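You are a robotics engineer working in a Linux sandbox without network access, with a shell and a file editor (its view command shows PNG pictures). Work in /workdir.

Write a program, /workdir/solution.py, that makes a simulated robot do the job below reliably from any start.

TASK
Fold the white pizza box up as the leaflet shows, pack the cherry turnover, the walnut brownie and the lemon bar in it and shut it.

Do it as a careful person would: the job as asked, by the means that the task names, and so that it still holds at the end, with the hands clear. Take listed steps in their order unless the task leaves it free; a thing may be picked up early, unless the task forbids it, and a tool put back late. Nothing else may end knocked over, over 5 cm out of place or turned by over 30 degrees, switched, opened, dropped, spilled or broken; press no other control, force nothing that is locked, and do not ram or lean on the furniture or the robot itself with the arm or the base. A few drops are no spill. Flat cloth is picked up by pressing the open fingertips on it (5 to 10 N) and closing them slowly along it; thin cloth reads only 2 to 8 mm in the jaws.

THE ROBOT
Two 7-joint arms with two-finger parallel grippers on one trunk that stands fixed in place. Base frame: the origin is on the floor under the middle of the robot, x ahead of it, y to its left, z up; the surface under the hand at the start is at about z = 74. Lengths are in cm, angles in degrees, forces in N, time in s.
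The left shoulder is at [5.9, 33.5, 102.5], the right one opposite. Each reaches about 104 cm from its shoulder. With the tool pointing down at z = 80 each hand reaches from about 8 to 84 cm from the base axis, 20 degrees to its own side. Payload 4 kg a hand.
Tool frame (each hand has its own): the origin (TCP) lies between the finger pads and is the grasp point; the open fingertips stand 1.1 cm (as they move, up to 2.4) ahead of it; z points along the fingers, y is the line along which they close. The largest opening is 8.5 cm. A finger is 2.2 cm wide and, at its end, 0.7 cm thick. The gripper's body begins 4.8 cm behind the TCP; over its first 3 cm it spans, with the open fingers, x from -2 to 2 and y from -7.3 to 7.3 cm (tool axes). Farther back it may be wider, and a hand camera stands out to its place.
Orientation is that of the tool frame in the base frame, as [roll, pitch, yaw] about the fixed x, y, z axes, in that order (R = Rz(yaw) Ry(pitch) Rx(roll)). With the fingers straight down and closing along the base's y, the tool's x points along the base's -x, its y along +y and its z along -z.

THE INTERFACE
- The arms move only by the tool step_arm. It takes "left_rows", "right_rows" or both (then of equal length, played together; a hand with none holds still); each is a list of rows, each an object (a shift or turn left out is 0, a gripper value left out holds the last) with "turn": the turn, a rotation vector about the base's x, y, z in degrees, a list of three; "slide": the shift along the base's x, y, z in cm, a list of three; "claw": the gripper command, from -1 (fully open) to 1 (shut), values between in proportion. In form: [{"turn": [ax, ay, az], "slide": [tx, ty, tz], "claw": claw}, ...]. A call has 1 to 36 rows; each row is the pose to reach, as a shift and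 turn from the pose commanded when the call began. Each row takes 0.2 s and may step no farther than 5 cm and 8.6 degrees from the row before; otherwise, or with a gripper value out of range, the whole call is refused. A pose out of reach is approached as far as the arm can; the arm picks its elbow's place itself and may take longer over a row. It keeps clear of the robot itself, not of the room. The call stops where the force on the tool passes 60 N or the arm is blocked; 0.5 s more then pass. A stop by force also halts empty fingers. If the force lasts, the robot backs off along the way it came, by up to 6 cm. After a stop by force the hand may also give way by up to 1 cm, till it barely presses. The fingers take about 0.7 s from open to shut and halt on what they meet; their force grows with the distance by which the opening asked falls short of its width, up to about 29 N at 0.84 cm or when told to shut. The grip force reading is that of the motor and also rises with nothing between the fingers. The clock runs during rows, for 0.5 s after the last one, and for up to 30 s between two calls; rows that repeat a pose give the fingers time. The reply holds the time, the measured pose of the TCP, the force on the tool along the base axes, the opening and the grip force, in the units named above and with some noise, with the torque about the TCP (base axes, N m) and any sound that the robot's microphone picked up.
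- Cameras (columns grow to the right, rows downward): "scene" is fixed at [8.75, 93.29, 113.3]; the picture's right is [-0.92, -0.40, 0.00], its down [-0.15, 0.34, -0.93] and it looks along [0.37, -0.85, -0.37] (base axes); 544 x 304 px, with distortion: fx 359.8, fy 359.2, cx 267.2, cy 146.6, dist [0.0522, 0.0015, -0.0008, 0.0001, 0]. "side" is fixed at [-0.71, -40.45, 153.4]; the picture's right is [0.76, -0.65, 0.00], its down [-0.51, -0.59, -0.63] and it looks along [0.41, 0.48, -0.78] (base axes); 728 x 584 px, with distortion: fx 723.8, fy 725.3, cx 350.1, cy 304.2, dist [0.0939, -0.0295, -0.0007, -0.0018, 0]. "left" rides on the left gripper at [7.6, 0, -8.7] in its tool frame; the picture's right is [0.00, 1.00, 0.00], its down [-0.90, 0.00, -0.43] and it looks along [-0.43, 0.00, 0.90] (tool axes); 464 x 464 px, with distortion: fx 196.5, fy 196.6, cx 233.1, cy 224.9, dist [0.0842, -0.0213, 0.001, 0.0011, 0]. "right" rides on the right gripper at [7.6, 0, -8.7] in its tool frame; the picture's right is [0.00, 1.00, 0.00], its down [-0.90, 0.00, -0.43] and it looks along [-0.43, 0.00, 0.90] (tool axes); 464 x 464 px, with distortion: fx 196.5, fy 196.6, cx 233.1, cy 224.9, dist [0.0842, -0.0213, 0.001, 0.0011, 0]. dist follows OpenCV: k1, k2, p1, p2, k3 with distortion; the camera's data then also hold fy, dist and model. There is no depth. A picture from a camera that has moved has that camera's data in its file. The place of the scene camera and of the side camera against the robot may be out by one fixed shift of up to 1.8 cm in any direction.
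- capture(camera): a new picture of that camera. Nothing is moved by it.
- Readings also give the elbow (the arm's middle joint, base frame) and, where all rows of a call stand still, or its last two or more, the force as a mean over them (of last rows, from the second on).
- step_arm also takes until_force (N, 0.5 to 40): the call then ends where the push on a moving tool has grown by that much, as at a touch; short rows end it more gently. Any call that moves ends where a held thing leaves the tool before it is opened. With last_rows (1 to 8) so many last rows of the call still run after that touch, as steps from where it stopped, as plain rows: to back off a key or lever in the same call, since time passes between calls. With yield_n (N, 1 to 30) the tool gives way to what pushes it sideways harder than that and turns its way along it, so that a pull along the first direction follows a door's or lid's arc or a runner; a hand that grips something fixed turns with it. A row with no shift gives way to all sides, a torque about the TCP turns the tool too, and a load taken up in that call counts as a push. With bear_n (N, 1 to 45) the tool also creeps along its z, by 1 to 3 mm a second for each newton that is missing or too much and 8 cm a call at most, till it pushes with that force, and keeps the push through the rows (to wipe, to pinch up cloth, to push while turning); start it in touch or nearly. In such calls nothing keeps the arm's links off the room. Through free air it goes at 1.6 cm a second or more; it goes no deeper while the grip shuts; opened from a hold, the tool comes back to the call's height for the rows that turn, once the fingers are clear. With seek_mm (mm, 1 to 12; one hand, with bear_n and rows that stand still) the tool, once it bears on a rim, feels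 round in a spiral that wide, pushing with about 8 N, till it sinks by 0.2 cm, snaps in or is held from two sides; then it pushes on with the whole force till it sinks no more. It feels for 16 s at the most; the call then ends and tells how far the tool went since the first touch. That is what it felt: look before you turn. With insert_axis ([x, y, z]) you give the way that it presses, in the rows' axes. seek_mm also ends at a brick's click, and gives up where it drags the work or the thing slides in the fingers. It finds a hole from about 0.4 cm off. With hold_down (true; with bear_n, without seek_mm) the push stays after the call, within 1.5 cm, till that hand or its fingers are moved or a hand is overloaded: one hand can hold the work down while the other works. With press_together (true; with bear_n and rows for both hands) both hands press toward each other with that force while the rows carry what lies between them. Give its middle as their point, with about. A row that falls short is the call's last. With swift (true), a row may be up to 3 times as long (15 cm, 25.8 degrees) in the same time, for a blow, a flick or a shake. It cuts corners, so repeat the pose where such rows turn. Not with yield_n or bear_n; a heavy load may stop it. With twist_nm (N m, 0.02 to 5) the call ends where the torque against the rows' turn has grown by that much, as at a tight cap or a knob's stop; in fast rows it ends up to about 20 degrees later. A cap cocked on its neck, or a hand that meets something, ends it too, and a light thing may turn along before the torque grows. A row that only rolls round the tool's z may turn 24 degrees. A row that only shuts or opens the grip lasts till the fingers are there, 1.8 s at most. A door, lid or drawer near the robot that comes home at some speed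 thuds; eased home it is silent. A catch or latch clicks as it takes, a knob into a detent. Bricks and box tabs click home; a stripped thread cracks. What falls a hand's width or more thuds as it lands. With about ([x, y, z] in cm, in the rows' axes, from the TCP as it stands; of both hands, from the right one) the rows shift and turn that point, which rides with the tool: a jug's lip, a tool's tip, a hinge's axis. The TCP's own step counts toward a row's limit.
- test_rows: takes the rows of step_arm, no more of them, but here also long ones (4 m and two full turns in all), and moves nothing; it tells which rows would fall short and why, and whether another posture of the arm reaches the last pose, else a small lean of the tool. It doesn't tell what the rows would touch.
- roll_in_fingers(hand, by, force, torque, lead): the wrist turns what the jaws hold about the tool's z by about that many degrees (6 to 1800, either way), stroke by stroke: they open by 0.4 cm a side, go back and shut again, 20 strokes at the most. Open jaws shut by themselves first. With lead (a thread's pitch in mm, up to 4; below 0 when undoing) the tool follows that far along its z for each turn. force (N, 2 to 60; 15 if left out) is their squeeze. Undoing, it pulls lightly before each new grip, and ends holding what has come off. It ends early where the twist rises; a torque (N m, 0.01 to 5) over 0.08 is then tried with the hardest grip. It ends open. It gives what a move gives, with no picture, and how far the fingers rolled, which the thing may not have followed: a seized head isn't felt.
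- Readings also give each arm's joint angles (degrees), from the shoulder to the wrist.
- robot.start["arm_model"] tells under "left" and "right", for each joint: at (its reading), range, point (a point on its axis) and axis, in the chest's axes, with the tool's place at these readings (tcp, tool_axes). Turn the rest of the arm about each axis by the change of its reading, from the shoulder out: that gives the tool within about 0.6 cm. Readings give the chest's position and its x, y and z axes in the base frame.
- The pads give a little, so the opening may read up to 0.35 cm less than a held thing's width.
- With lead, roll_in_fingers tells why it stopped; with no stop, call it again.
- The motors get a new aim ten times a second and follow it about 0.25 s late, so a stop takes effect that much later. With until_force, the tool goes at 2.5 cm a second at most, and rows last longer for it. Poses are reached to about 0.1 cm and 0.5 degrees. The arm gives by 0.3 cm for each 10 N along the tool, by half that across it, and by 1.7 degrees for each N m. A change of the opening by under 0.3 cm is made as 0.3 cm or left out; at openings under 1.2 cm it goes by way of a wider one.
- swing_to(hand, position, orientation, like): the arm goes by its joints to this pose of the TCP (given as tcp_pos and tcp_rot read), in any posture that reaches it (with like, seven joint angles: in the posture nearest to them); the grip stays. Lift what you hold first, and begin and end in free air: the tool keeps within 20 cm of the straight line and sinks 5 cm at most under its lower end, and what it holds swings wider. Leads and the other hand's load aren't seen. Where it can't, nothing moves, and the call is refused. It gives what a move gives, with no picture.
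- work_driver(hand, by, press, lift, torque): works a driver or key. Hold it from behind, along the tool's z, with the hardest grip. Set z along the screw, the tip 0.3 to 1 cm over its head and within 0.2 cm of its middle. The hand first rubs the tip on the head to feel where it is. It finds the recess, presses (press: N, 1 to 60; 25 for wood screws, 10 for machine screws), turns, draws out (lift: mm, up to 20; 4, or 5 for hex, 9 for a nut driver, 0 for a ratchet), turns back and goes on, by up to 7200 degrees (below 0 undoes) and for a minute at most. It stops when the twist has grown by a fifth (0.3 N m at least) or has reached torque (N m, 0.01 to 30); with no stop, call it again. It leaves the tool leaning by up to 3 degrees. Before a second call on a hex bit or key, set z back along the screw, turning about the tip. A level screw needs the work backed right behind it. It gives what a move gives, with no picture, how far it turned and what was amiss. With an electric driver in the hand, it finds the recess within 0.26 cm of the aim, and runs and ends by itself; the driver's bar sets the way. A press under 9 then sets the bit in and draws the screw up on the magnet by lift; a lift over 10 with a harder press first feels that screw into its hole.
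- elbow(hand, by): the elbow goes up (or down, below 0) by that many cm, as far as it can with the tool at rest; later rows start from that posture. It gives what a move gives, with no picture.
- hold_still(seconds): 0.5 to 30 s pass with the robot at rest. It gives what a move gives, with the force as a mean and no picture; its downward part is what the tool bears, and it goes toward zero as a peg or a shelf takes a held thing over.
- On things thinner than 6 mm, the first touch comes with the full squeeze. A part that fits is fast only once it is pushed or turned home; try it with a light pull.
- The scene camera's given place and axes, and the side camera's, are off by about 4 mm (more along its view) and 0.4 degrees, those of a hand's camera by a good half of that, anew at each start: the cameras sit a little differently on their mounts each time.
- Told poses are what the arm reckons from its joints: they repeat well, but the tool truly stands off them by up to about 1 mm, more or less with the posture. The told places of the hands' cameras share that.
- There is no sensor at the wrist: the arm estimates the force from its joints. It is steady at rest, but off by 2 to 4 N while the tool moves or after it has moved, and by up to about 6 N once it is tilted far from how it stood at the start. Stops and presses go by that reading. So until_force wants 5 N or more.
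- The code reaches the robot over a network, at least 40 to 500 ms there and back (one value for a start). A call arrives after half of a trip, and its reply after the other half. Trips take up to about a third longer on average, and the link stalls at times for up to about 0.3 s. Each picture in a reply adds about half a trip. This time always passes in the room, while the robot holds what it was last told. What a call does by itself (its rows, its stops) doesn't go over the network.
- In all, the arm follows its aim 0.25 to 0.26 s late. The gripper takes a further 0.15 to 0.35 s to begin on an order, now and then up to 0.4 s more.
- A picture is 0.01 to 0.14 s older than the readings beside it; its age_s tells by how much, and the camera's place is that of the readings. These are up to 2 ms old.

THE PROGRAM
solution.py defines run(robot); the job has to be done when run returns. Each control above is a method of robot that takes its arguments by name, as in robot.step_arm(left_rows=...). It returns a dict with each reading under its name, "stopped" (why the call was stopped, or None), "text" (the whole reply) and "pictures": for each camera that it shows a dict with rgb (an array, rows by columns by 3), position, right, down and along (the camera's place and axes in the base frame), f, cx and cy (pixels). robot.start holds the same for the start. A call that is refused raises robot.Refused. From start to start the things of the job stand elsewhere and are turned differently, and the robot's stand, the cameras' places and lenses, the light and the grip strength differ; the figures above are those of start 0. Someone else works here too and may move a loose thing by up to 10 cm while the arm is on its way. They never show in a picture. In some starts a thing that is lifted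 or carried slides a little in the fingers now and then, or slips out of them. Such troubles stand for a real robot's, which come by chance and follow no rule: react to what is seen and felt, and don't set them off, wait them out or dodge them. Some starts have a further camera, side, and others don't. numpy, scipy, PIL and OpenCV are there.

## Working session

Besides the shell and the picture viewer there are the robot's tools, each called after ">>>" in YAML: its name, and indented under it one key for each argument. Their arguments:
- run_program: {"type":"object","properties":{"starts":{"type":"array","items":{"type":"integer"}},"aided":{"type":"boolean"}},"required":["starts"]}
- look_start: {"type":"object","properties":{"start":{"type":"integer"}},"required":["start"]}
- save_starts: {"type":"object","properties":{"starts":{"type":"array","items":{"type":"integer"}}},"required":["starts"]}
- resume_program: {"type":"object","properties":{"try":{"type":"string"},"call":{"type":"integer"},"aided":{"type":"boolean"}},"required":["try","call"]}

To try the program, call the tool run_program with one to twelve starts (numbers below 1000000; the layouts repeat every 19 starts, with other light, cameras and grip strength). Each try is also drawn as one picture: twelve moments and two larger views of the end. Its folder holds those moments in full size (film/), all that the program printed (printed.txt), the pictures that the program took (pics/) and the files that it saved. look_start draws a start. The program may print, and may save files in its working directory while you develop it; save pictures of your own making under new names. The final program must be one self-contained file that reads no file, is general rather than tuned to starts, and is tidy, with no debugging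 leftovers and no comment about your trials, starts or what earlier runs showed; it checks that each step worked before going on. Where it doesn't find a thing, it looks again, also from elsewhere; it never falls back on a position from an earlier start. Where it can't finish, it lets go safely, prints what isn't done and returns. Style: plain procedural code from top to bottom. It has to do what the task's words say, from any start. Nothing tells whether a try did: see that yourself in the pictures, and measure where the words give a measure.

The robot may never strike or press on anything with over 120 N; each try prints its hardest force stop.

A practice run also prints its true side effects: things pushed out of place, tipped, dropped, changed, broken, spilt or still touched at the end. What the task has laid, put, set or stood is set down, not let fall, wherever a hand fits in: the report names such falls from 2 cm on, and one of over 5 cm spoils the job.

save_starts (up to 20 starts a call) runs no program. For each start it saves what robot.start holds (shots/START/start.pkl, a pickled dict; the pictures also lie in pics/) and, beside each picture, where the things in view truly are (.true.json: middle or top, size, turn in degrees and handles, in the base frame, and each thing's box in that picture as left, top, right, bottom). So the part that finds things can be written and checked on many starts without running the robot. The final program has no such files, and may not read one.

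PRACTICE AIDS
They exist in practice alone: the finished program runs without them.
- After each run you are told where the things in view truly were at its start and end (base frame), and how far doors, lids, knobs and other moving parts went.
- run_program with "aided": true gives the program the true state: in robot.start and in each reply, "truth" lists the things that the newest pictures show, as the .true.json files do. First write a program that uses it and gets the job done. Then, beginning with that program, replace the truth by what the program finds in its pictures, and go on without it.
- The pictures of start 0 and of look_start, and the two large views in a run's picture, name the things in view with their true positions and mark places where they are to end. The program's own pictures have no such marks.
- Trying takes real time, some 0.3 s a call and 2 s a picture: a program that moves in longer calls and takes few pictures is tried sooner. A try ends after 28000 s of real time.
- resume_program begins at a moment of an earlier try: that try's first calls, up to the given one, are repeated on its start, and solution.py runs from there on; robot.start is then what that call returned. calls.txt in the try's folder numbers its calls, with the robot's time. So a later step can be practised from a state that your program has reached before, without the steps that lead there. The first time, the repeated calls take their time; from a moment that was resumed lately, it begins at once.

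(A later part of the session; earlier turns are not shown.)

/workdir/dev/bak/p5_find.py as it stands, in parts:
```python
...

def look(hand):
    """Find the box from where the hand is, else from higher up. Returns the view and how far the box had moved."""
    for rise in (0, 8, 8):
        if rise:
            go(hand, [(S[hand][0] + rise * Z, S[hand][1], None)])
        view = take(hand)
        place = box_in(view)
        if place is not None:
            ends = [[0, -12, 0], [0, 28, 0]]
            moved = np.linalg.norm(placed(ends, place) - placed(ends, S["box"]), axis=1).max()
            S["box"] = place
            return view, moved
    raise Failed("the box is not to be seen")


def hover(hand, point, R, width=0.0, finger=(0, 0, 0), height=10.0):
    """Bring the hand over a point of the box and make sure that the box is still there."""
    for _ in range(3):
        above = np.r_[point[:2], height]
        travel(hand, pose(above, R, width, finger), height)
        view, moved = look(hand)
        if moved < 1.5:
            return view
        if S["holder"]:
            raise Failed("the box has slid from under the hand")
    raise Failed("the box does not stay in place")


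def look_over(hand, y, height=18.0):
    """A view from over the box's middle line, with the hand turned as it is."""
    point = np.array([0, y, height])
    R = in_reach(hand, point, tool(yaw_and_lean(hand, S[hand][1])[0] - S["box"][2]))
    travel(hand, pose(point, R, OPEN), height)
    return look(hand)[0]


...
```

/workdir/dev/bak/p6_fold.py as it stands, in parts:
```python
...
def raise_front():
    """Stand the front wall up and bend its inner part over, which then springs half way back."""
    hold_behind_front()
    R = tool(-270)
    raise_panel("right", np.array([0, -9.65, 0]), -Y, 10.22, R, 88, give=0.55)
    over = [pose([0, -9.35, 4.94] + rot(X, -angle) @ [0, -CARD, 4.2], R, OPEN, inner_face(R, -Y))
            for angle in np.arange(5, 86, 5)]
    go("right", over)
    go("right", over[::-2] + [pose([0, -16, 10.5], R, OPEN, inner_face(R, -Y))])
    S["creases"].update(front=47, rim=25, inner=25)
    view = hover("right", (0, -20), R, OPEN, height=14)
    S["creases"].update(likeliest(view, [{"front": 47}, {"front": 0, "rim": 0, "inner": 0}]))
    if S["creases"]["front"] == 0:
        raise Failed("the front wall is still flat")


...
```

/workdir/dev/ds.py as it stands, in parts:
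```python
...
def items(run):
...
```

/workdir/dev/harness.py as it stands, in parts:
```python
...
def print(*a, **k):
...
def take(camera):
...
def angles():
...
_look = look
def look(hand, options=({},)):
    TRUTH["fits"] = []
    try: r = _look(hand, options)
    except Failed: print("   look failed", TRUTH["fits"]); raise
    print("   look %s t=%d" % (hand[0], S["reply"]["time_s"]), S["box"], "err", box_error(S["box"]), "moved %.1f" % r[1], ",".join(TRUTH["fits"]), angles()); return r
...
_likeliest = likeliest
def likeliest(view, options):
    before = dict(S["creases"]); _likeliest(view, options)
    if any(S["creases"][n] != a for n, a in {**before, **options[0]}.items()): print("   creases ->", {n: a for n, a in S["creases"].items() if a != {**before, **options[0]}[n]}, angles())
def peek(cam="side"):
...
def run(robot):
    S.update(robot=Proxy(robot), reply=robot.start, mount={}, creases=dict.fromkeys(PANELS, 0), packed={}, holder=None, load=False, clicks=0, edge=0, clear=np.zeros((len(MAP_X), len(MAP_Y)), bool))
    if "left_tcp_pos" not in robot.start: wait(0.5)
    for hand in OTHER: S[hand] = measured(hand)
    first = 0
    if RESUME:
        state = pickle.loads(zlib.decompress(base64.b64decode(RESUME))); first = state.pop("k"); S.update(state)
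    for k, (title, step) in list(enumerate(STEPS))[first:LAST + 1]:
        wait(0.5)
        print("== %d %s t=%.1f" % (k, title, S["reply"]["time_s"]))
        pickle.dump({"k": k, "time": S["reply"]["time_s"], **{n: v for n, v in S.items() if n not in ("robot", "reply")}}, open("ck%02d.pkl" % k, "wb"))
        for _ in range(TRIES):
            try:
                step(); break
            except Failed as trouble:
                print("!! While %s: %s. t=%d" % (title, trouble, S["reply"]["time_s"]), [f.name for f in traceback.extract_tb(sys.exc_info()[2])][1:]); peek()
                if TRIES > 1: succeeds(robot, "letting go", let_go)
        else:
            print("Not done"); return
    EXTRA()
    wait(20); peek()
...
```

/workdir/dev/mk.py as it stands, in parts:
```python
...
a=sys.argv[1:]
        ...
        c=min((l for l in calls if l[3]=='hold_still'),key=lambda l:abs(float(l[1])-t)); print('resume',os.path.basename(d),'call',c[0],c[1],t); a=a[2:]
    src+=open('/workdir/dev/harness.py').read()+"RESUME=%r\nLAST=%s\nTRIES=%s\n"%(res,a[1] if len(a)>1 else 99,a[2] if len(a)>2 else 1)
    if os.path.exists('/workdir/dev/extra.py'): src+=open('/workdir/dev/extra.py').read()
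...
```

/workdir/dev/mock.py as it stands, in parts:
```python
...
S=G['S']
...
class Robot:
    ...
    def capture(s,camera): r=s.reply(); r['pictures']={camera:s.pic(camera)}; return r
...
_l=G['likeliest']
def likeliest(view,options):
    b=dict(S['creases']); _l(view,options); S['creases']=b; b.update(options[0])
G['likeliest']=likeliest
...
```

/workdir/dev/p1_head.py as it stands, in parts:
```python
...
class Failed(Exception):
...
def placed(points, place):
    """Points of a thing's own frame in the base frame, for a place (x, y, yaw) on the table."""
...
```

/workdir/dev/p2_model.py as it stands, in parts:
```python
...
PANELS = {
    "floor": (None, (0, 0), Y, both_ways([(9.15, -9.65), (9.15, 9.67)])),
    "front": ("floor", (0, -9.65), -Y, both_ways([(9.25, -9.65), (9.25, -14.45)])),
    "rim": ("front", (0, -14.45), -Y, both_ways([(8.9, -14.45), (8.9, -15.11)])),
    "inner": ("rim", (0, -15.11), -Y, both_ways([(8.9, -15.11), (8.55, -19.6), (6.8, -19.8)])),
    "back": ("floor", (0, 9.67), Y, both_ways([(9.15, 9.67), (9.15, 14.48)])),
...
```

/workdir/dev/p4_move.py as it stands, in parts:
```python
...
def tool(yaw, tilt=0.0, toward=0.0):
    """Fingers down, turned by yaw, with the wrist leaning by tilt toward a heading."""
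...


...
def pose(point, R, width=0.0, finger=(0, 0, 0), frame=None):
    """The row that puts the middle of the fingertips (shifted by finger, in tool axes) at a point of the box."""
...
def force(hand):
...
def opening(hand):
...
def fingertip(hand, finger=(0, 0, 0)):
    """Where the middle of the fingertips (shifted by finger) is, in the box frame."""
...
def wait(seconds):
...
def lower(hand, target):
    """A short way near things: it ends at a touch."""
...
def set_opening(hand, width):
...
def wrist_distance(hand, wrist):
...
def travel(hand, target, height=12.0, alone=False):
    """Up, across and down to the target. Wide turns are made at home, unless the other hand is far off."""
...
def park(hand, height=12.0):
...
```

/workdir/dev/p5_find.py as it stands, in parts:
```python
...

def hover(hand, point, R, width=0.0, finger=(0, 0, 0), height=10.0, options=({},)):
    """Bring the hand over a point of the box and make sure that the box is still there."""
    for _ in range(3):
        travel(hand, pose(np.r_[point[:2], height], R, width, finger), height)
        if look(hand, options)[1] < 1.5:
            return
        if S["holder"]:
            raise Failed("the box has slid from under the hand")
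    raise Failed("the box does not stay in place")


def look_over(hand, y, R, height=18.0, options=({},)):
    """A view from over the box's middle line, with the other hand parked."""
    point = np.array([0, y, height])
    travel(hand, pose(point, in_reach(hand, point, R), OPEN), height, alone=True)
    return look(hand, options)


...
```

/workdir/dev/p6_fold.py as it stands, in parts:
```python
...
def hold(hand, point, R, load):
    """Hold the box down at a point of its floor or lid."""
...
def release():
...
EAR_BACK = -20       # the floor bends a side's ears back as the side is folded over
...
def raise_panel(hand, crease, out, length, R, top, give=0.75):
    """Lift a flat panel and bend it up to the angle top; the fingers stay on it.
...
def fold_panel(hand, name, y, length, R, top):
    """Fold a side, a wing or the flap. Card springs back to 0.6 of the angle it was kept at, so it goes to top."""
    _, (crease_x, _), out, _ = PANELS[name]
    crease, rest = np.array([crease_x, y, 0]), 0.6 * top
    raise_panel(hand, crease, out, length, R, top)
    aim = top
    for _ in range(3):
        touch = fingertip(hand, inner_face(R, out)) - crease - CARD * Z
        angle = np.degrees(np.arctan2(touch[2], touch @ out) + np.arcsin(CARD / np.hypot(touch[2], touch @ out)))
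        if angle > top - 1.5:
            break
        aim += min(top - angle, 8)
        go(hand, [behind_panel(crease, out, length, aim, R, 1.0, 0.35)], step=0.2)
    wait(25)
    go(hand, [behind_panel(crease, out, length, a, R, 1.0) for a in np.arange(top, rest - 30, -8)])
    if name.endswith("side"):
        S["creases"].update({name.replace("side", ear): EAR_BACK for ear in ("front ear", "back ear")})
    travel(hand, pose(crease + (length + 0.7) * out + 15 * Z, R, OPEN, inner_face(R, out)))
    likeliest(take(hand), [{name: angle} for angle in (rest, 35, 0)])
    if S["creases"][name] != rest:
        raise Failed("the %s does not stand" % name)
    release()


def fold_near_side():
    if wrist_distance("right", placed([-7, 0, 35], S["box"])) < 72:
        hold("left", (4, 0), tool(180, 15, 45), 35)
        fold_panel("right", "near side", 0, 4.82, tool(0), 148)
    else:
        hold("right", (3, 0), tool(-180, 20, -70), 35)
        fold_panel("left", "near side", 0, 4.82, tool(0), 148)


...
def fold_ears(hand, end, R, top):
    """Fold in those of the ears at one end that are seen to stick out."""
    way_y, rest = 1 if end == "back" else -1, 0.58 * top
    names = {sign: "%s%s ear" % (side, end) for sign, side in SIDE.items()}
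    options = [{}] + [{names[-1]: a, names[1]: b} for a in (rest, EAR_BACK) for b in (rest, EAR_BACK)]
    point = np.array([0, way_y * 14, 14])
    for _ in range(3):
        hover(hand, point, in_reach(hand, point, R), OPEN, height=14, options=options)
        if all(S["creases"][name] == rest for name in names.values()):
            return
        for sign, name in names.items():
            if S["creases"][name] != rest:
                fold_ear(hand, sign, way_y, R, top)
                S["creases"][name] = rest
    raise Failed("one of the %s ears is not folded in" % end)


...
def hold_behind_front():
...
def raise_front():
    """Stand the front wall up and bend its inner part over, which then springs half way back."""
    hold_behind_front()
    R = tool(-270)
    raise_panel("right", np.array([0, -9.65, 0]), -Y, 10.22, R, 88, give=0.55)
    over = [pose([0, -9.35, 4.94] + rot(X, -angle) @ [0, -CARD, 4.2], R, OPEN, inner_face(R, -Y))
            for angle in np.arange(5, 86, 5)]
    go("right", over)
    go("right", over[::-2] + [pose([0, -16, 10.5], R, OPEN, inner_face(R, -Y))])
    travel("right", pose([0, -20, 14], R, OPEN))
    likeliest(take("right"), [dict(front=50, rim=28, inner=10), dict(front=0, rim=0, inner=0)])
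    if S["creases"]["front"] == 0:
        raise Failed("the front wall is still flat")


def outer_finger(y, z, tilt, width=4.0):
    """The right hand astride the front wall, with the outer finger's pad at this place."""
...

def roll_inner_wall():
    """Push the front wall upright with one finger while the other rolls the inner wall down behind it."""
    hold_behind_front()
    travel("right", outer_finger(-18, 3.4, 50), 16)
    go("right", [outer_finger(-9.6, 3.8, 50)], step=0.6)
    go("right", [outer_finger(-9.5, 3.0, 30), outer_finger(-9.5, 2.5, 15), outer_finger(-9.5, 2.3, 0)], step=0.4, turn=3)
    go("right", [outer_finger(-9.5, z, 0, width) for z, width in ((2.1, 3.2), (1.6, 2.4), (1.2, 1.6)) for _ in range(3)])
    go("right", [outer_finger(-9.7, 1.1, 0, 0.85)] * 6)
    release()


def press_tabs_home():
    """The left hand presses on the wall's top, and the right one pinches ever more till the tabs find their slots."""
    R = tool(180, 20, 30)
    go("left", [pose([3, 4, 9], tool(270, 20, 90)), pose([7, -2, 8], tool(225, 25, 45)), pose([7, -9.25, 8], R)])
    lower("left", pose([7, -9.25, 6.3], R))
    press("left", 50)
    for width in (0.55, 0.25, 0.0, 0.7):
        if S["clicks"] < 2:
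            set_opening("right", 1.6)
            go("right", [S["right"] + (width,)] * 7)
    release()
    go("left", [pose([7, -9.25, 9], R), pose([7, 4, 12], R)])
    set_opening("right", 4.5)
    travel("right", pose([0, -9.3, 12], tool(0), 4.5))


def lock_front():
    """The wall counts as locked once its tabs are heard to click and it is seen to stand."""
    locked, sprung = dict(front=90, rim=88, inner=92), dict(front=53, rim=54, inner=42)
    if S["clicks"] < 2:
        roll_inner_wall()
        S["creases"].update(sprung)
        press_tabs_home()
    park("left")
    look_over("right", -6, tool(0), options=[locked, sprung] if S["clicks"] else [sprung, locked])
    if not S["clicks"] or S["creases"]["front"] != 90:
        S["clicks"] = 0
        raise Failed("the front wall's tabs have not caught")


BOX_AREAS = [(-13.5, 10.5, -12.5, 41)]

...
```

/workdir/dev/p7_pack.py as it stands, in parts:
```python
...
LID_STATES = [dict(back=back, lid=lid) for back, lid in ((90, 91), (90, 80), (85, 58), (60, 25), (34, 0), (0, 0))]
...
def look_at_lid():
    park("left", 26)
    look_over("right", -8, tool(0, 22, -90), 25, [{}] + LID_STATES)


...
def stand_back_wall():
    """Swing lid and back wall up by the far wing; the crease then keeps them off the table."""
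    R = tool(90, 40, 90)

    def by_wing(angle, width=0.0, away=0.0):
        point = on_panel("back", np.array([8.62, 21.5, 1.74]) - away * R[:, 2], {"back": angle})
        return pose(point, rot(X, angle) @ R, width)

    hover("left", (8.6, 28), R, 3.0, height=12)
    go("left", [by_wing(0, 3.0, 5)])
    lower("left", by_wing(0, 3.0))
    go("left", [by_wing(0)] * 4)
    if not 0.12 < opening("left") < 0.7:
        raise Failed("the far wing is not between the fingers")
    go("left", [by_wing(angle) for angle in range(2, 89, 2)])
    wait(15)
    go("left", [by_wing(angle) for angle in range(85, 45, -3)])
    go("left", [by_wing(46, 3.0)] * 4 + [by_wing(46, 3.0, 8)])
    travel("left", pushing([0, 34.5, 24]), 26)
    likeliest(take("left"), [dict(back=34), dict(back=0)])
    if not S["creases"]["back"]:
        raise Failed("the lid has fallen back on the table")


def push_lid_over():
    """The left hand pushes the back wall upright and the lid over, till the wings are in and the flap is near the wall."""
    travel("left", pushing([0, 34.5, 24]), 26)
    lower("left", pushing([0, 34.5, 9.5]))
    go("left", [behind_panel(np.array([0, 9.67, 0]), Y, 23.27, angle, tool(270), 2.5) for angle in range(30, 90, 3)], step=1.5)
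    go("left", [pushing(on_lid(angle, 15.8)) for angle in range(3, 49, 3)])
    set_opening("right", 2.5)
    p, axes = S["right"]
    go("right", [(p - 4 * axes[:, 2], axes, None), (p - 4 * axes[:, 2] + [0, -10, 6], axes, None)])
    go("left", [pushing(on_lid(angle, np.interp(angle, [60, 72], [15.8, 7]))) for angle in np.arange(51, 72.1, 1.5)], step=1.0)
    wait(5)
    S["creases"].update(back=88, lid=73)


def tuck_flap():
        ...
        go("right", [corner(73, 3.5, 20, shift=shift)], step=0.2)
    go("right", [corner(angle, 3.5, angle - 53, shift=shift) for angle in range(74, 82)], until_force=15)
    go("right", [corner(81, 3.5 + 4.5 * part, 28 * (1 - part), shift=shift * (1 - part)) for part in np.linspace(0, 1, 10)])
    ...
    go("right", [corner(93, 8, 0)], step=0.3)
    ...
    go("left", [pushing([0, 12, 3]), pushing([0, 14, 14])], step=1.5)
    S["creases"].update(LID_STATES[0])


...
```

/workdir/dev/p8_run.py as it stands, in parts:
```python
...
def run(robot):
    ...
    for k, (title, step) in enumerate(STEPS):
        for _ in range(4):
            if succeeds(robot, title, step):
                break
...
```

```bash
cd /workdir; python3 - <<'EOF'
import re
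def sub(f,a,b,n=1):
    s=open(f).read(); assert s.count(a)==n,(f,a,s.count(a)); open(f,'w').write(s.replace(a,b))
import glob
P={int(f.split('/p')[1][0]):f for f in glob.glob('dev/p?_*.py')}
sub(P[5],'''def likeliest(view, options):
    """Note the setting of the creases that the view bears out best; the first one where it tells nothing."""
''','''def expect(*options):
    """Believe the first of these settings of the creases, till a view speaks for another one."""
    S["creases"].update(options[0])
    S["options"] = options


def likeliest(view):
    """Note the setting of the creases that the view bears out clearly best."""
    options = ({},) + S["options"]
''')
sub(P[5],'''def look(hand, options=({},)):
    """Find the box and the likeliest of these settings of its creases, from where the hand is or else from higher up.
''','''def look(hand):
    """Find the box and the likeliest setting of its creases, from where the hand is or else from higher up.
''')
sub(P[5],'likeliest(view, options)','likeliest(view)',2)
sub(P[5],'height=10.0, options=({},)):','height=10.0):')
sub(P[5],'look(hand, options)','look(hand)',2)
sub(P[5],'height=18.0, options=({},)):','height=18.0):')
sub(P[6],'''    crease, rest = np.array([crease_x, y, 0]), 0.6 * top
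    raise_panel''','''    crease, rest = np.array([crease_x, y, 0]), 0.6 * top
    ears = [ear for ear, panel in PANELS.items() if panel[0] == name]
    options = [{name: rest, **dict.fromkeys(ears, EAR_BACK)}, {name: 35}, {name: 0}]
    expect({}, *options)
    raise_panel''')
sub(P[6],'''    if name.endswith("side"):
        S["creases"].update({name.replace("side", ear): EAR_BACK for ear in ("front ear", "back ear")})
''','''    expect(*options)
''')
sub(P[6],'likeliest(take(hand), [{name: angle} for angle in (rest, 35, 0)])','likeliest(take(hand))')
sub(P[6],'''    if wrist_distance("right", placed([-7, 0, 35], S["box"])) < 72:
        hold("left", (4, 0), tool(180, 15, 45), 35)
        fold_panel("right", "near side", 0, 4.82, tool(0), 148)
    else:
        hold("right", (3, 0), tool(-180, 20, -70), 35)
        fold_panel("left", "near side", 0, 4.82, tool(0), 148)
''','''    """The left hand folds a side that lies well to the left, so that the arms do not cross."""
    wrist = placed([-15.5, 0, 32.5], S["box"])
    if wrist[1] > 16 and wrist_distance("left", wrist) > 28:
        hold("right", (3, 0), tool(-180, 20, -70), 35)
        fold_panel("left", "near side", 0, 4.82, tool(0), 148)
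    else:
        hold("left", (4, 0), tool(180, 15, 45), 35)
        fold_panel("right", "near side", 0, 4.82, tool(0), 148)
''')
sub(P[6],'''    options = [{}] + [{names[-1]: a, names[1]: b} for a in (rest, EAR_BACK) for b in (rest, EAR_BACK)]
''','''    expect({}, *({names[-1]: a, names[1]: b} for a in (rest, EAR_BACK) for b in (rest, EAR_BACK)))
''')
sub(P[6],'OPEN, height=14, options=options)','OPEN, height=14)')
sub(P[6],'''    R = tool(-270)
    raise_panel("right", np.array([0, -9.65, 0]), -Y, 10.22, R, 88, give=0.55)
''','''    R, options = tool(-270), [dict(front=50, rim=30, inner=5), dict(front=0, rim=0, inner=0)]
    raise_panel("right", np.array([0, -9.65, 0]), -Y, 10.22, R, 88, give=0.55)
    expect(*options)
''')
sub(P[6],'''    likeliest(take("right"), [dict(front=50, rim=28, inner=10), dict(front=0, rim=0, inner=0)])''','''    likeliest(take("right"))''')
sub(P[6],'R, options = tool(-270), [dict(front=50, rim=30, inner=5), dict(front=0, rim=0, inner=0)]','R = tool(-270)')
sub(P[6],'''give=0.55)
    expect(*options)''','''give=0.55)
    expect(dict(front=50, rim=30, inner=5), dict(front=0, rim=0, inner=0))''')
s=open(P[6]).read(); a=s.index('def roll_inner_wall'); b=s.index('BOX_AREAS =')
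s=s[:a]+'''def roll_inner_wall():
    """Push the front wall upright with one finger while the other rolls the inner wall down behind it.
    That finger goes on past the wall's edge, to push it home from low down."""
    hold_behind_front()
    travel("right", outer_finger(-18, 3.4, 50), 16)
    go("right", [outer_finger(-9.6, 3.8, 50)], step=0.6)
    go("right", [outer_finger(-9.5, z, tilt) for z, tilt in ((3.0, 30), (2.5, 15), (2.3, 0), (0.75, 0))], step=0.4, turn=3)
    go("right", [outer_finger(-9.5, 0.75, 0, width) for width in (3.4, 2.8, 2.2, 1.6) for _ in range(4)])


def pinch_wall():
    """Pinch the inner wall no harder than it takes to bring its tabs over their slots."""
    for width in (0.85, 0.5, 0.15):
        go("right", [outer_finger(-9.7, 1.0, 0, 0.85)[:2] + (width,)] * 7)
        if opening("right") < 1.02:
            return


def press_tabs_home():
    """The left hand presses on the wall's top, and the right one eases its pinch so that the tabs can sink."""
    R = tool(180, 20, 30)
    go("left", [pose([3, 4, 9], tool(270, 20, 90)), pose([7, -2, 8], tool(225, 25, 45)), pose([7, -9.25, 8], R)])
    for attempt in range(3):
        if attempt:
            pinch_wall()
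        lower("left", pose([7, -9.25, 6.3], R))
        press("left", 50)
        set_opening("right", 1.6)
        release()
        if S["clicks"] >= 2:
            break
    go("left", [pose([7, -9.25, 9], R), pose([7, 4, 12], R)])
    set_opening("right", 4.5)
    travel("right", pose([0, -9.3, 12], tool(0), 4.5))


def lock_front():
    """The wall counts as locked once its tabs are heard to click and it is seen to stand."""
    locked, sprung = dict(front=90, rim=88, inner=92), dict(front=53, rim=54, inner=42)
    if S["clicks"] < 2:
        roll_inner_wall()
        pinch_wall()
        expect(sprung, locked)
        release()
        press_tabs_home()
    expect(locked if S["clicks"] else sprung, locked, sprung)
    park("left")
    look_over("right", -6, tool(0))
    if not S["clicks"] or S["creases"]["front"] != 90:
        S["clicks"] = 0
        raise Failed("the front wall's tabs have not caught")


'''+s[b:]
open(P[6],'w').write(s)
sub(P[7],'''    look_over("right", -8, tool(0, 22, -90), 25, [{}] + LID_STATES)
''','''    expect({}, *LID_STATES)
    look_over("right", -8, tool(0, 22, -90), 25)
    expect({})
''')
sub(P[7],'''    likeliest(take("left"), [dict(back=34), dict(back=0)])
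''','''    expect(dict(back=34), dict(back=0))
    likeliest(take("left"))
''')
sub(P[7],'''    S["creases"].update(back=88, lid=73)''','''    expect(dict(back=88, lid=73))''')
sub(P[7],'''    S["creases"].update(LID_STATES[0])''','''    expect(LID_STATES[0])''')
sub(P[8],'''        for _ in range(4):
            if succeeds''','''        expect({})
        for _ in range(4):
            if succeeds''')
H='dev/harness.py'
sub(H,'''def look(hand, options=({},)):''','def look(hand):'); sub(H,'_look(hand, options)','_look(hand)')
sub(H,'''def likeliest(view, options):
    before = dict(S["creases"]); _likeliest(view, options)
    if any(S["creases"][n] != a for n, a in {**before, **options[0]}.items()): print("   creases ->", {n: a for n, a in S["creases"].items() if a != {**before, **options[0]}[n]}, angles())''','''def likeliest(view):
    before = dict(S["creases"]); _likeliest(view)
    if S["creases"] != before: print("   creases ->", {n: a for n, a in S["creases"].items() if a != before[n]}, angles())''')
sub(H,'''        wait(0.5)
        print("== %d''','''        wait(0.5); expect({})
        print("== %d''')
sub('dev/mock.py','''def likeliest(view,options):
    b=dict(S['creases']); _l(view,options); S['creases']=b; b.update(options[0])''','''def likeliest(view):
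    b=dict(S['creases']); _l(view); S['creases']=b''')
EOF
cat > dev/extra.py <<'EOF'
def state(tag):
    S["robot"].capture(camera="right")
    print("   [%s] t=%d open %.2f %.1fN R" % (tag, S["reply"]["time_s"], opening("right"), S["reply"]["right_finger_force"]), fingertip("right"), force("right"), " ".join(a for a in angles().split() if a[:2] in ("FW", "WT", "IW")), "clicks", S["clicks"])
_go = go
def go(hand, way, *a, **k):
    _go(hand, way, *a, **k)
    caller = sys._getframe(1).f_code.co_name
    if hand == "right" and (caller == "pinch_wall" or caller == "set_opening" and sys._getframe(2).f_code.co_name == "press_tabs_home" or caller == "roll_inner_wall" and way[-1][2] < 2): state("%.2f" % way[-1][2])
_press2 = press
def press(hand, load):
    _press2(hand, load)
    if load == 50: state("pressed")
EOF
grep -n "options" dev/p?_*.py; python3 dev/mk.py final; OMP_NUM_THREADS=1 python3 dev/mock.py;  python3 dev/mk.py resume 37:16 6 6 2
```

```text
dev/p4_move.py:76:def play(hand, rows, **options):
dev/p4_move.py:83:    reply = S["reply"] = S["robot"].step_arm(**{hand + "_rows": orders}, **options)
dev/p4_move.py:95:def go(hand, way, step=3.0, turn=8.0, **options):
dev/p4_move.py:99:        trouble = play(hand, rows[:36], **options)
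dev/p5_find.py:11:def expect(*options):
dev/p5_find.py:13:    S["creases"].update(options[0])
dev/p5_find.py:14:    S["options"] = options
dev/p5_find.py:19:    options = ({},) + S["options"]
dev/p5_find.py:22:    scores = [np.sum(evidence * cover(view, box_solids(option), S["box"])) for option in options]
dev/p5_find.py:23:    S["creases"].update(options[int(np.argmax(scores)) if max(scores) > scores[0] + 6 else 0])
dev/p6_fold.py:144:    options = [{name: rest, **dict.fromkeys(ears, EAR_BACK)}, {name: 35}, {name: 0}]
dev/p6_fold.py:145:    expect({}, *options)
dev/p6_fold.py:157:    expect(*options)
The box is folded, packed and shut.
mock ended: t=995 calls=388 real=11
resume 037_start16 call 176 460.5 460.5
```

>>> resume_program:
  try: "037_start16"
  call: 176
  aided: true

```text
start 16: the program ran to its end; ended at 543 s after 33 calls; force stops 0; side effects: none; picture: runs/039_start16/film.png
truly, at the start (base frame, cm): white pizza box middle [44.9, 13.5, 74.1], turned 0.0 degrees; cherry turnover middle [43.9, -27.5, 75.0], turned 160.0 degrees; white pizza box inside top [44.9, 13.7, 74.3], turned 0.0 degrees; walnut brownie middle [62.3, -9.3, 74.9], turned 40.0 degrees; lemon bar middle [64.5, -24.0, 75.0], turned -130.0 degrees; white pizza box left side middle [33.4, 13.5, 74.1], turned to 0.0 degrees (shut 90.0, open 0.0); white pizza box back wall middle [44.9, 25.6, 74.1], turned to -0.0 degrees (shut 90.0, open 0.0); white pizza box front wall middle [45.0, 1.5, 74.1], turned to -0.0 degrees (shut 90.0, open 0.0); white pizza box right side middle [56.5, 13.6, 74.1], turned to 0.0 degrees (shut 90.0, open 0.0); white pizza box left back ear middle [33.3, 25.5, 74.1], turned to 0.0 degrees (shut 90.0, open 0.0); white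 pizza box wall top middle [45.0, -1.3, 74.1], turned to -0.0 degrees (shut 90.0, open 0.0); white pizza box left front ear middle [33.5, 1.2, 74.1], turned to -0.0 degrees (shut 90.0, open 0.0); white pizza box right back ear middle [56.4, 25.6, 74.1], turned to 0.0 degrees (shut 90.0, open 0.0); white pizza box right front ear middle [56.6, 1.4, 74.1], turned to -0.0 degrees (shut 90.0, open 0.0); white pizza box inner wall middle [45.1, -4.0, 74.1], turned to 0.0 degrees (shut 90.0, open 0.0); white pizza box lid middle [44.8, 37.2, 74.1], turned to 0.0 degrees (shut 90.0, open 0.0)
truly, at the end (base frame, cm): white pizza box middle [45.8, 9.3, 74.2], turned 1.0 degrees; cherry turnover middle [43.9, -27.5, 75.0], turned 160.0 degrees; white pizza box inside top [45.8, 9.5, 74.3], turned 1.0 degrees; walnut brownie middle [62.3, -9.3, 74.9], turned 40.0 degrees; lemon bar middle [64.5, -24.0, 75.0], turned -130.0 degrees; white pizza box wall top middle [45.9, 0.0, 78.9], turned to 93.8 degrees (shut 90.0, open 0.0); white pizza box inner wall middle [45.9, 0.4, 76.5], turned to 85.4 degrees (shut 90.0, open 0.0); white pizza box front wall middle [45.9, -0.3, 76.6], turned to 89.4 degrees (shut 90.0, open 0.0); white pizza box right front ear middle [52.1, 0.1, 76.5], turned to 89.6 degrees (shut 90.0, open 0.0); white pizza box left front ear middle [39.7, -0.1, 76.5], turned to 89.6 degrees (shut 90.0, open 0.0); white pizza box right side middle [55.0, 9.4, 76.6], turned to 90.0 degrees (shut 90.0, open 0.0); white pizza box left side middle [36.7, 9.2, 76.6], turned to 90.5 degrees (shut 90.0, open 0.0); white pizza box right back ear middle [52.2, 18.6, 76.5], turned to 93.5 degrees (shut 90.0, open 0.0); white pizza box left back ear middle [39.3, 18.4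, 76.5], turned to 94.9 degrees (shut 90.0, open 0.0); white pizza box back wall middle [45.7, 21.4, 74.2], turned to -0.0 degrees (shut 90.0, open 0.0); white pizza box lid flap middle [45.4, 44.1, 74.2], turned to 0.0 degrees (shut 90.0, open 0.0)
truly, parts that move: white pizza box left side turns from 90 (shut) to 0 (open) degrees: 0 at the start, 0 to 90.5 on the way, 90.5 at the end; white pizza box back wall turns from 90 (shut) to 0 (open) degrees: -0 at the start, -0.8 to 0.4 on the way, -0 at the end; white pizza box front wall turns from 90 (shut) to 0 (open) degrees: -0 at the start, -0 to 90.6 on the way, 89.4 at the end; white pizza box right side turns from 90 (shut) to 0 (open) degrees: 0 at the start, 0 to 90.5 on the way, 90 at the end; white pizza box left back ear turns from 90 (shut) to 0 (open) degrees: 0 at the start, 0 to 95 on the way, 94.9 at the end; white pizza box wall top turns from 90 (shut) to 0 (open) degrees: -0 at the start, -0 to 97.7 on the way, 93.8 at the end; white pizza box left front ear turns from 90 (shut) to 0 (open) degrees: -0 at the start, -0 to 93 on the way, 89.6 at the end; white pizza box right back ear turns from 90 (shut) to 0 (open) degrees: 0 at the start, 0 to 93.5 on the way, 93.5 at the end
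```

```bash
cd /workdir; d=$(ls -d runs/* | tail -1); echo $d; cut -c1-200 $d/log.txt
```

```text
runs/039_start16
== 6 locking the front wall t=461.7
   [1.60] t=485 open 2.35 18.4N R [ 0.05 -8.49  0.83] [0.7 1.5 3.6] FW=89 IW=68 WT=92 clicks 0
   [0.85] t=488 open 1.29 9.2N R [ 0.05 -9.06  0.99] [2.  4.2 1.4] FW=90 IW=105 WT=70 clicks 0
   [0.50] t=491 open 0.92 10.2N R [ 0.04 -9.22  0.97] [-1.2 -1.1  0.8] FW=90 IW=109 WT=71 clicks 0
   >> t=502 heard: click, click
   press l [-2.6  1.1 38.6] [ 0.69 -0.59  2.85] [ 6.94 -9.26  5.26]
   [pressed] t=504 open 0.92 9.8N R [ 0.08 -9.17  0.96] [ 1.8  1.2 -0.7] FW=90 IW=92 WT=89 clicks 2
   [1.60] t=506 open 1.57 0.0N R [ 0.02 -9.17  0.99] [0.  1.3 0.6] FW=90 IW=86 WT=95 clicks 2
   [4.50] t=513 open 4.48 0.0N R [ 0.07 -9.17  1.22] [0.  1.  0.3] FW=89 IW=85 WT=94 clicks 2
   look r t=521 [45.76  9.31  0.74] err [-0.04  0.01 -0.26] moved 0.2 137/0.99 FW=89 IW=85 LBE=95 LFE=90 LS=90 RBE=94 RFE=90 RS=90 WT=94
   peek t=542 [45.8, 9.3, 74.2] 1.0 FW=89 IW=85 LBE=95 LFE=90 LS=90 RBE=94 RFE=90 RS=90 WT=94 []
```

```bash
cd /workdir; python3 dev/mk.py dev 99 3; OMP_NUM_THREADS=1 python3 dev/mock.py
```

```text
   look r t=952 [46.07  7.96 -0.02] err ? moved 0.0 150/1.00 
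   look r t=1009 [46.05  7.94  0.03] err ? moved 0.0 179/1.00 
   peek t=1029 None None  []
mock ended: t=1030 calls=409 real=12
```

>>> run_program:
  starts: [0,13,18,3,4,5,6,8,9,11,12,14]
  aided: true

```text
start 0: the program ran to its end; ended at 1263 s after 462 calls; force stops 0; side effects: none; picture: runs/040_start0/film.png
truly, at the start (base frame, cm): white pizza box middle [41.2, 11.9, 74.1], turned 20.0 degrees; cherry turnover middle [27.7, -21.0, 75.0], turned 103.0 degrees; white pizza box inside top [41.2, 12.1, 74.3], turned 20.0 degrees; walnut brownie middle [63.4, -14.2, 74.9], turned 1.0 degrees; lemon bar middle [38.1, -19.2, 75.0], turned -53.0 degrees; white pizza box right side middle [52.1, 15.9, 74.1], turned to 0.0 degrees (shut 90.0, open 0.0); white pizza box right back ear middle [48.0, 27.2, 74.1], turned to 0.0 degrees (shut 90.0, open 0.0); box leaflet middle [73.0, 14.5, 87.3], turned -98.0 degrees; white pizza box back wall middle [37.1, 23.3, 74.1], turned to -0.0 degrees (shut 90.0, open 0.0); white pizza box inner wall middle [47.2, -4.5, 74.1], turned to 0.0 degrees (shut 90.0, open 0.0); white pizza box right front ear middle [56.3, 4.4, 74.1], turned to -0.0 degrees (shut 90.0, open 0.0); white pizza box wall top middle [46.3, -2.0, 74.1], turned to -0.0 degrees (shut 90.0, open 0.0); white pizza box right lid wing middle [43.0, 38.1, 74.1], turned to 0.0 degrees (shut 90.0, open 0.0); white pizza box front wall middle [45.4, 0.6, 74.1], turned to -0.0 degrees (shut 90.0, open 0.0); white pizza box lid middle [33.1, 34.1, 74.1], turned to 0.0 degrees (shut 90.0, open 0.0); white pizza box left front ear middle [34.6, -3.5, 74.1], turned to -0.0 degrees (shut 90.0, open 0.0)
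truly, at the end (base frame, cm): white pizza box middle [45.9, 7.8, 74.1], turned 0.0 degrees; cherry turnover middle [45.7, 3.6, 75.3], turned 180.0 degrees; white pizza box inside top [45.9, 7.9, 74.3], turned 0.0 degrees; walnut brownie middle [49.3, 11.0, 75.2], turned -90.0 degrees; lemon bar middle [42.5, 11.2, 75.3], turned -88.0 degrees; white pizza box wall top middle [46.0, -1.6, 78.9], turned to 91.7 degrees (shut 90.0, open 0.0); white pizza box lid middle [45.9, 8.4, 78.8], turned to 92.8 degrees (shut 90.0, open 0.0); white pizza box lid flap middle [46.0, -0.8, 76.8], turned to 86.9 degrees (shut 90.0, open 0.0); white pizza box inner wall middle [46.0, -1.2, 76.6], turned to 87.4 degrees (shut 90.0, open 0.0); white pizza box front wall middle [46.0, -1.9, 76.6], turned to 89.4 degrees (shut 90.0, open 0.0); white pizza box left lid wing middle [37.2, 8.1, 77.0], turned to 87.9 degrees (shut 90.0, open 0.0); white pizza box right lid wing middle [54.7, 8.1, 77.0], turned to 88.1 degrees (shut 90.0, open 0.0); white pizza box left side middle [36.8, 7.7, 76.6], turned to 90.0 degrees (shut 90.0, open 0.0); white pizza box right side middle [55.1, 7.8, 76.6], turned to 90.2 degrees (shut 90.0, open 0.0); white pizza box back wall middle [45.9, 17.5, 76.6], turned to 87.8 degrees (shut 90.0, open 0.0); white pizza box left back ear middle [39.5, 16.9, 76.5], turned to 92.6 degrees (shut 90.0, open 0.0)
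truly, parts that move: white pizza box right side turns from 90 (shut) to 0 (open) degrees: 0 at the start, 0 to 152.9 on the way, 90.2 at the end; white pizza box right back ear turns from 90 (shut) to 0 (open) degrees: 0 at the start, -53 to 158.1 on the way, 93.3 at the end; white pizza box back wall turns from 90 (shut) to 0 (open) degrees: -0 at the start, -0.5 to 90.6 on the way, 87.8 at the end; white pizza box inner wall turns from 90 (shut) to 0 (open) degrees: 0 at the start, 0 to 108.8 on the way, 87.4 at the end; white pizza box right front ear turns from 90 (shut) to 0 (open) degrees: -0 at the start, -53.1 to 140.3 on the way, 89.6 at the end; white pizza box wall top turns from 90 (shut) to 0 (open) degrees: -0 at the start, -0 to 98.2 on the way, 91.7 at the end; white pizza box right lid wing turns from 90 (shut) to 0 (open) degrees: 0 at the start, 0 to 147.2 on the way, 88.1 at the end; white pizza box front wall turns from 90 (shut) to 0 (open) degrees: -0 at the start, -0 to 91 on the way, 89.4 at the end

start 13: the program ran to its end; ended at 1201 s after 467 calls; force stops 0; side effects: none; picture: runs/040_start13/film.png
truly, at the start (base frame, cm): white pizza box middle [59.7, 16.3, 74.1], turned -4.0 degrees; cherry turnover middle [47.0, -12.2, 75.0], turned 15.0 degrees; white pizza box inside top [59.7, 16.4, 74.3], turned -4.0 degrees; walnut brownie middle [39.8, -2.2, 74.9], turned -112.0 degrees; lemon bar middle [66.3, -22.1, 75.0], turned 66.0 degrees; white pizza box left back ear middle [49.0, 29.0, 74.1], turned to 0.0 degrees (shut 90.0, open 0.0); white pizza box back wall middle [60.5, 28.3, 74.1], turned to -0.0 degrees (shut 90.0, open 0.0); white pizza box left lid wing middle [50.7, 40.9, 74.1],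 turned to 0.0 degrees (shut 90.0, open 0.0); white pizza box lid middle [61.3, 39.8, 74.1], turned to 0.0 degrees (shut 90.0, open 0.0); white pizza box left side middle [48.2, 17.0, 74.1], turned to 0.0 degrees (shut 90.0, open 0.0); white pizza box right back ear middle [72.0, 27.5, 74.1], turned to 0.0 degrees (shut 90.0, open 0.0); white pizza box inner wall middle [58.6, -1.2, 74.1], turned to 0.0 degrees (shut 90.0, open 0.0); white pizza box right lid wing middle [71.8, 39.5, 74.1], turned to 0.0 degrees (shut 90.0, open 0.0); white pizza box wall top middle [58.8, 1.5, 74.1], turned to -0.0 degrees (shut 90.0, open 0.0); white pizza box right side middle [71.3, 15.5, 74.1], turned to 0.0 degrees (shut 90.0, open 0.0); white pizza box lid flap middle [62.0, 50.9, 74.1], turned to 0.0 degrees (shut 90.0, open 0.0)
truly, at the end (base frame, cm): white pizza box middle [46.0, 8.1, 74.1], turned 1.0 degrees; cherry turnover middle [46.0, 4.1, 75.3], turned 1.0 degrees; white pizza box inside top [46.0, 8.2, 74.3], turned 1.0 degrees; walnut brownie middle [49.3, 11.6, 75.2], turned -89.0 degrees; lemon bar middle [42.5, 11.4, 75.3], turned 90.0 degrees; white pizza box wall top middle [46.1, -1.3, 78.9], turned to 90.9 degrees (shut 90.0, open 0.0); white pizza box lid middle [46.0, 8.6, 78.6], turned to 92.4 degrees (shut 90.0, open 0.0); white pizza box inner wall middle [46.1, -0.9, 76.6], turned to 88.2 degrees (shut 90.0, open 0.0); white pizza box front wall middle [46.1, -1.6, 76.6], turned to 89.4 degrees (shut 90.0, open 0.0); white pizza box lid flap middle [46.1, -0.5, 76.3], turned to 87.7 degrees (shut 90.0, open 0.0); white pizza box left lid wing middle [37.3, 8.2, 76.7], turned to 88.9 degrees (shut 90.0, open 0.0); white pizza box right lid wing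 middle [54.8, 8.5, 76.7], turned to 87.8 degrees (shut 90.0, open 0.0); white pizza box left side middle [36.8, 8.0, 76.6], turned to 89.5 degrees (shut 90.0, open 0.0); white pizza box right side middle [55.2, 8.2, 76.6], turned to 89.6 degrees (shut 90.0, open 0.0); white pizza box back wall middle [45.9, 17.8, 76.6], turned to 89.6 degrees (shut 90.0, open 0.0); white pizza box left back ear middle [39.4, 17.2, 76.6], turned to 92.9 degrees (shut 90.0, open 0.0)
truly, parts that move: white pizza box left back ear turns from 90 (shut) to 0 (open) degrees: 0 at the start, -27.9 to 158.1 on the way, 92.9 at the end; white pizza box back wall turns from 90 (shut) to 0 (open) degrees: -0 at the start, -0.2 to 90.6 on the way, 89.6 at the end; white pizza box left lid wing turns from 90 (shut) to 0 (open) degrees: 0 at the start, 0 to 148.9 on the way, 88.9 at the end; white pizza box lid turns from 90 (shut) to 0 (open) degrees: 0 at the start, -0.6 to 92.5 on the way, 92.4 at the end; white pizza box left side turns from 90 (shut) to 0 (open) degrees: 0 at the start, 0 to 146.6 on the way, 89.5 at the end; white pizza box right back ear turns from 90 (shut) to 0 (open) degrees: 0 at the start, -53.3 to 158.8 on the way, 93.1 at the end; white pizza box inner wall turns from 90 (shut) to 0 (open) degrees: 0 at the start, 0 to 111.2 on the way, 88.2 at the end; white pizza box right lid wing turns from 90 (shut) to 0 (open) degrees: 0 at the start, 0 to 146.4 on the way, 87.8 at the end

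start 18: the program ran to its end; ended at 1065 s after 452 calls; force stops 0; side effects: none; picture: runs/040_start18/film.png
truly, at the start (base frame, cm): white pizza box middle [52.6, 15.0, 74.1], turned -24.0 degrees; cherry turnover middle [44.0, -24.8, 75.0], turned 26.0 degrees; white pizza box inside top [52.7, 15.1, 74.3], turned -24.0 degrees; walnut brownie middle [41.4, -12.0, 74.9], turned -164.0 degrees; lemon bar middle [53.2, -16.8, 75.0], turned 4.0 degrees; white pizza box left side middle [42.1, 19.7, 74.1], turned to 0.0 degrees (shut 90.0, open 0.0); white pizza box back wall middle [57.5, 26.0, 74.1], turned to -0.0 degrees (shut 90.0, open 0.0); white pizza box left back ear middle [47.0, 30.7, 74.1], turned to 0.0 degrees (shut 90.0, open 0.0); white pizza box right side middle [63.2, 10.3, 74.1], turned to 0.0 degrees (shut 90.0, open 0.0); white pizza box front wall middle [47.7, 3.9, 74.1], turned to -0.0 degrees (shut 90.0, open 0.0); white pizza box right back ear middle [68.1, 21.3, 74.1], turned to 0.0 degrees (shut 90.0, open 0.0); white pizza box left front ear middle [37.1, 8.5, 74.1], turned to -0.0 degrees (shut 90.0, open 0.0); white pizza box lid middle [62.2, 36.6, 74.1], turned to 0.0 degrees (shut 90.0, open 0.0); white pizza box wall top middle [46.6, 1.4, 74.1], turned to -0.0 degrees (shut 90.0, open 0.0); white pizza box left lid wing middle [52.7, 41.2, 74.1], turned to 0.0 degrees (shut 90.0, open 0.0); white pizza box inner wall middle [45.5, -1.0, 74.1], turned to 0.0 degrees (shut 90.0, open 0.0)
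truly, at the end (base frame, cm): white pizza box middle [47.1, 7.4, 74.2], turned 0.0 degrees; cherry turnover middle [44.0, -24.8, 75.0], turned 26.0 degrees; white pizza box inside top [47.1, 7.6, 74.3], turned 0.0 degrees; walnut brownie middle [41.4, -12.0, 74.9], turned -164.0 degrees; lemon bar middle [53.2, -16.8, 75.0], turned 4.0 degrees; white pizza box lid flap middle [47.3, 40.5, 76.1], turned to 81.0 degrees (shut 90.0, open 0.0); white pizza box left lid wing middle [38.4, 31.4, 76.0], turned to 87.3 degrees (shut 90.0, open 0.0); white pizza box wall top middle [47.1, -2.0, 78.9], turned to 91.9 degrees (shut 90.0, open 0.0); white pizza box lid middle [47.2, 31.0, 74.1], turned to 0.0 degrees (shut 90.0, open 0.0); white pizza box front wall middle [47.1, -2.3, 76.6], turned to 89.4 degrees (shut 90.0, open 0.0); white pizza box inner wall middle [47.1, -1.6, 76.6], turned to 87.3 degrees (shut 90.0, open 0.0); white pizza box right lid wing middle [56.0, 31.3, 76.0], turned to 86.4 degrees (shut 90.0, open 0.0); white pizza box left side middle [38.0, 7.4, 76.6], turned to 89.5 degrees (shut 90.0, open 0.0); white pizza box back wall middle [47.2, 19.5, 74.1], turned to -0.0 degrees (shut 90.0, open 0.0); white pizza box left back ear middle [40.7, 16.6, 76.6], turned to 92.9 degrees (shut 90.0, open 0.0); white pizza box right side middle [56.3, 7.4, 76.6], turned to 89.5 degrees (shut 90.0, open 0.0)
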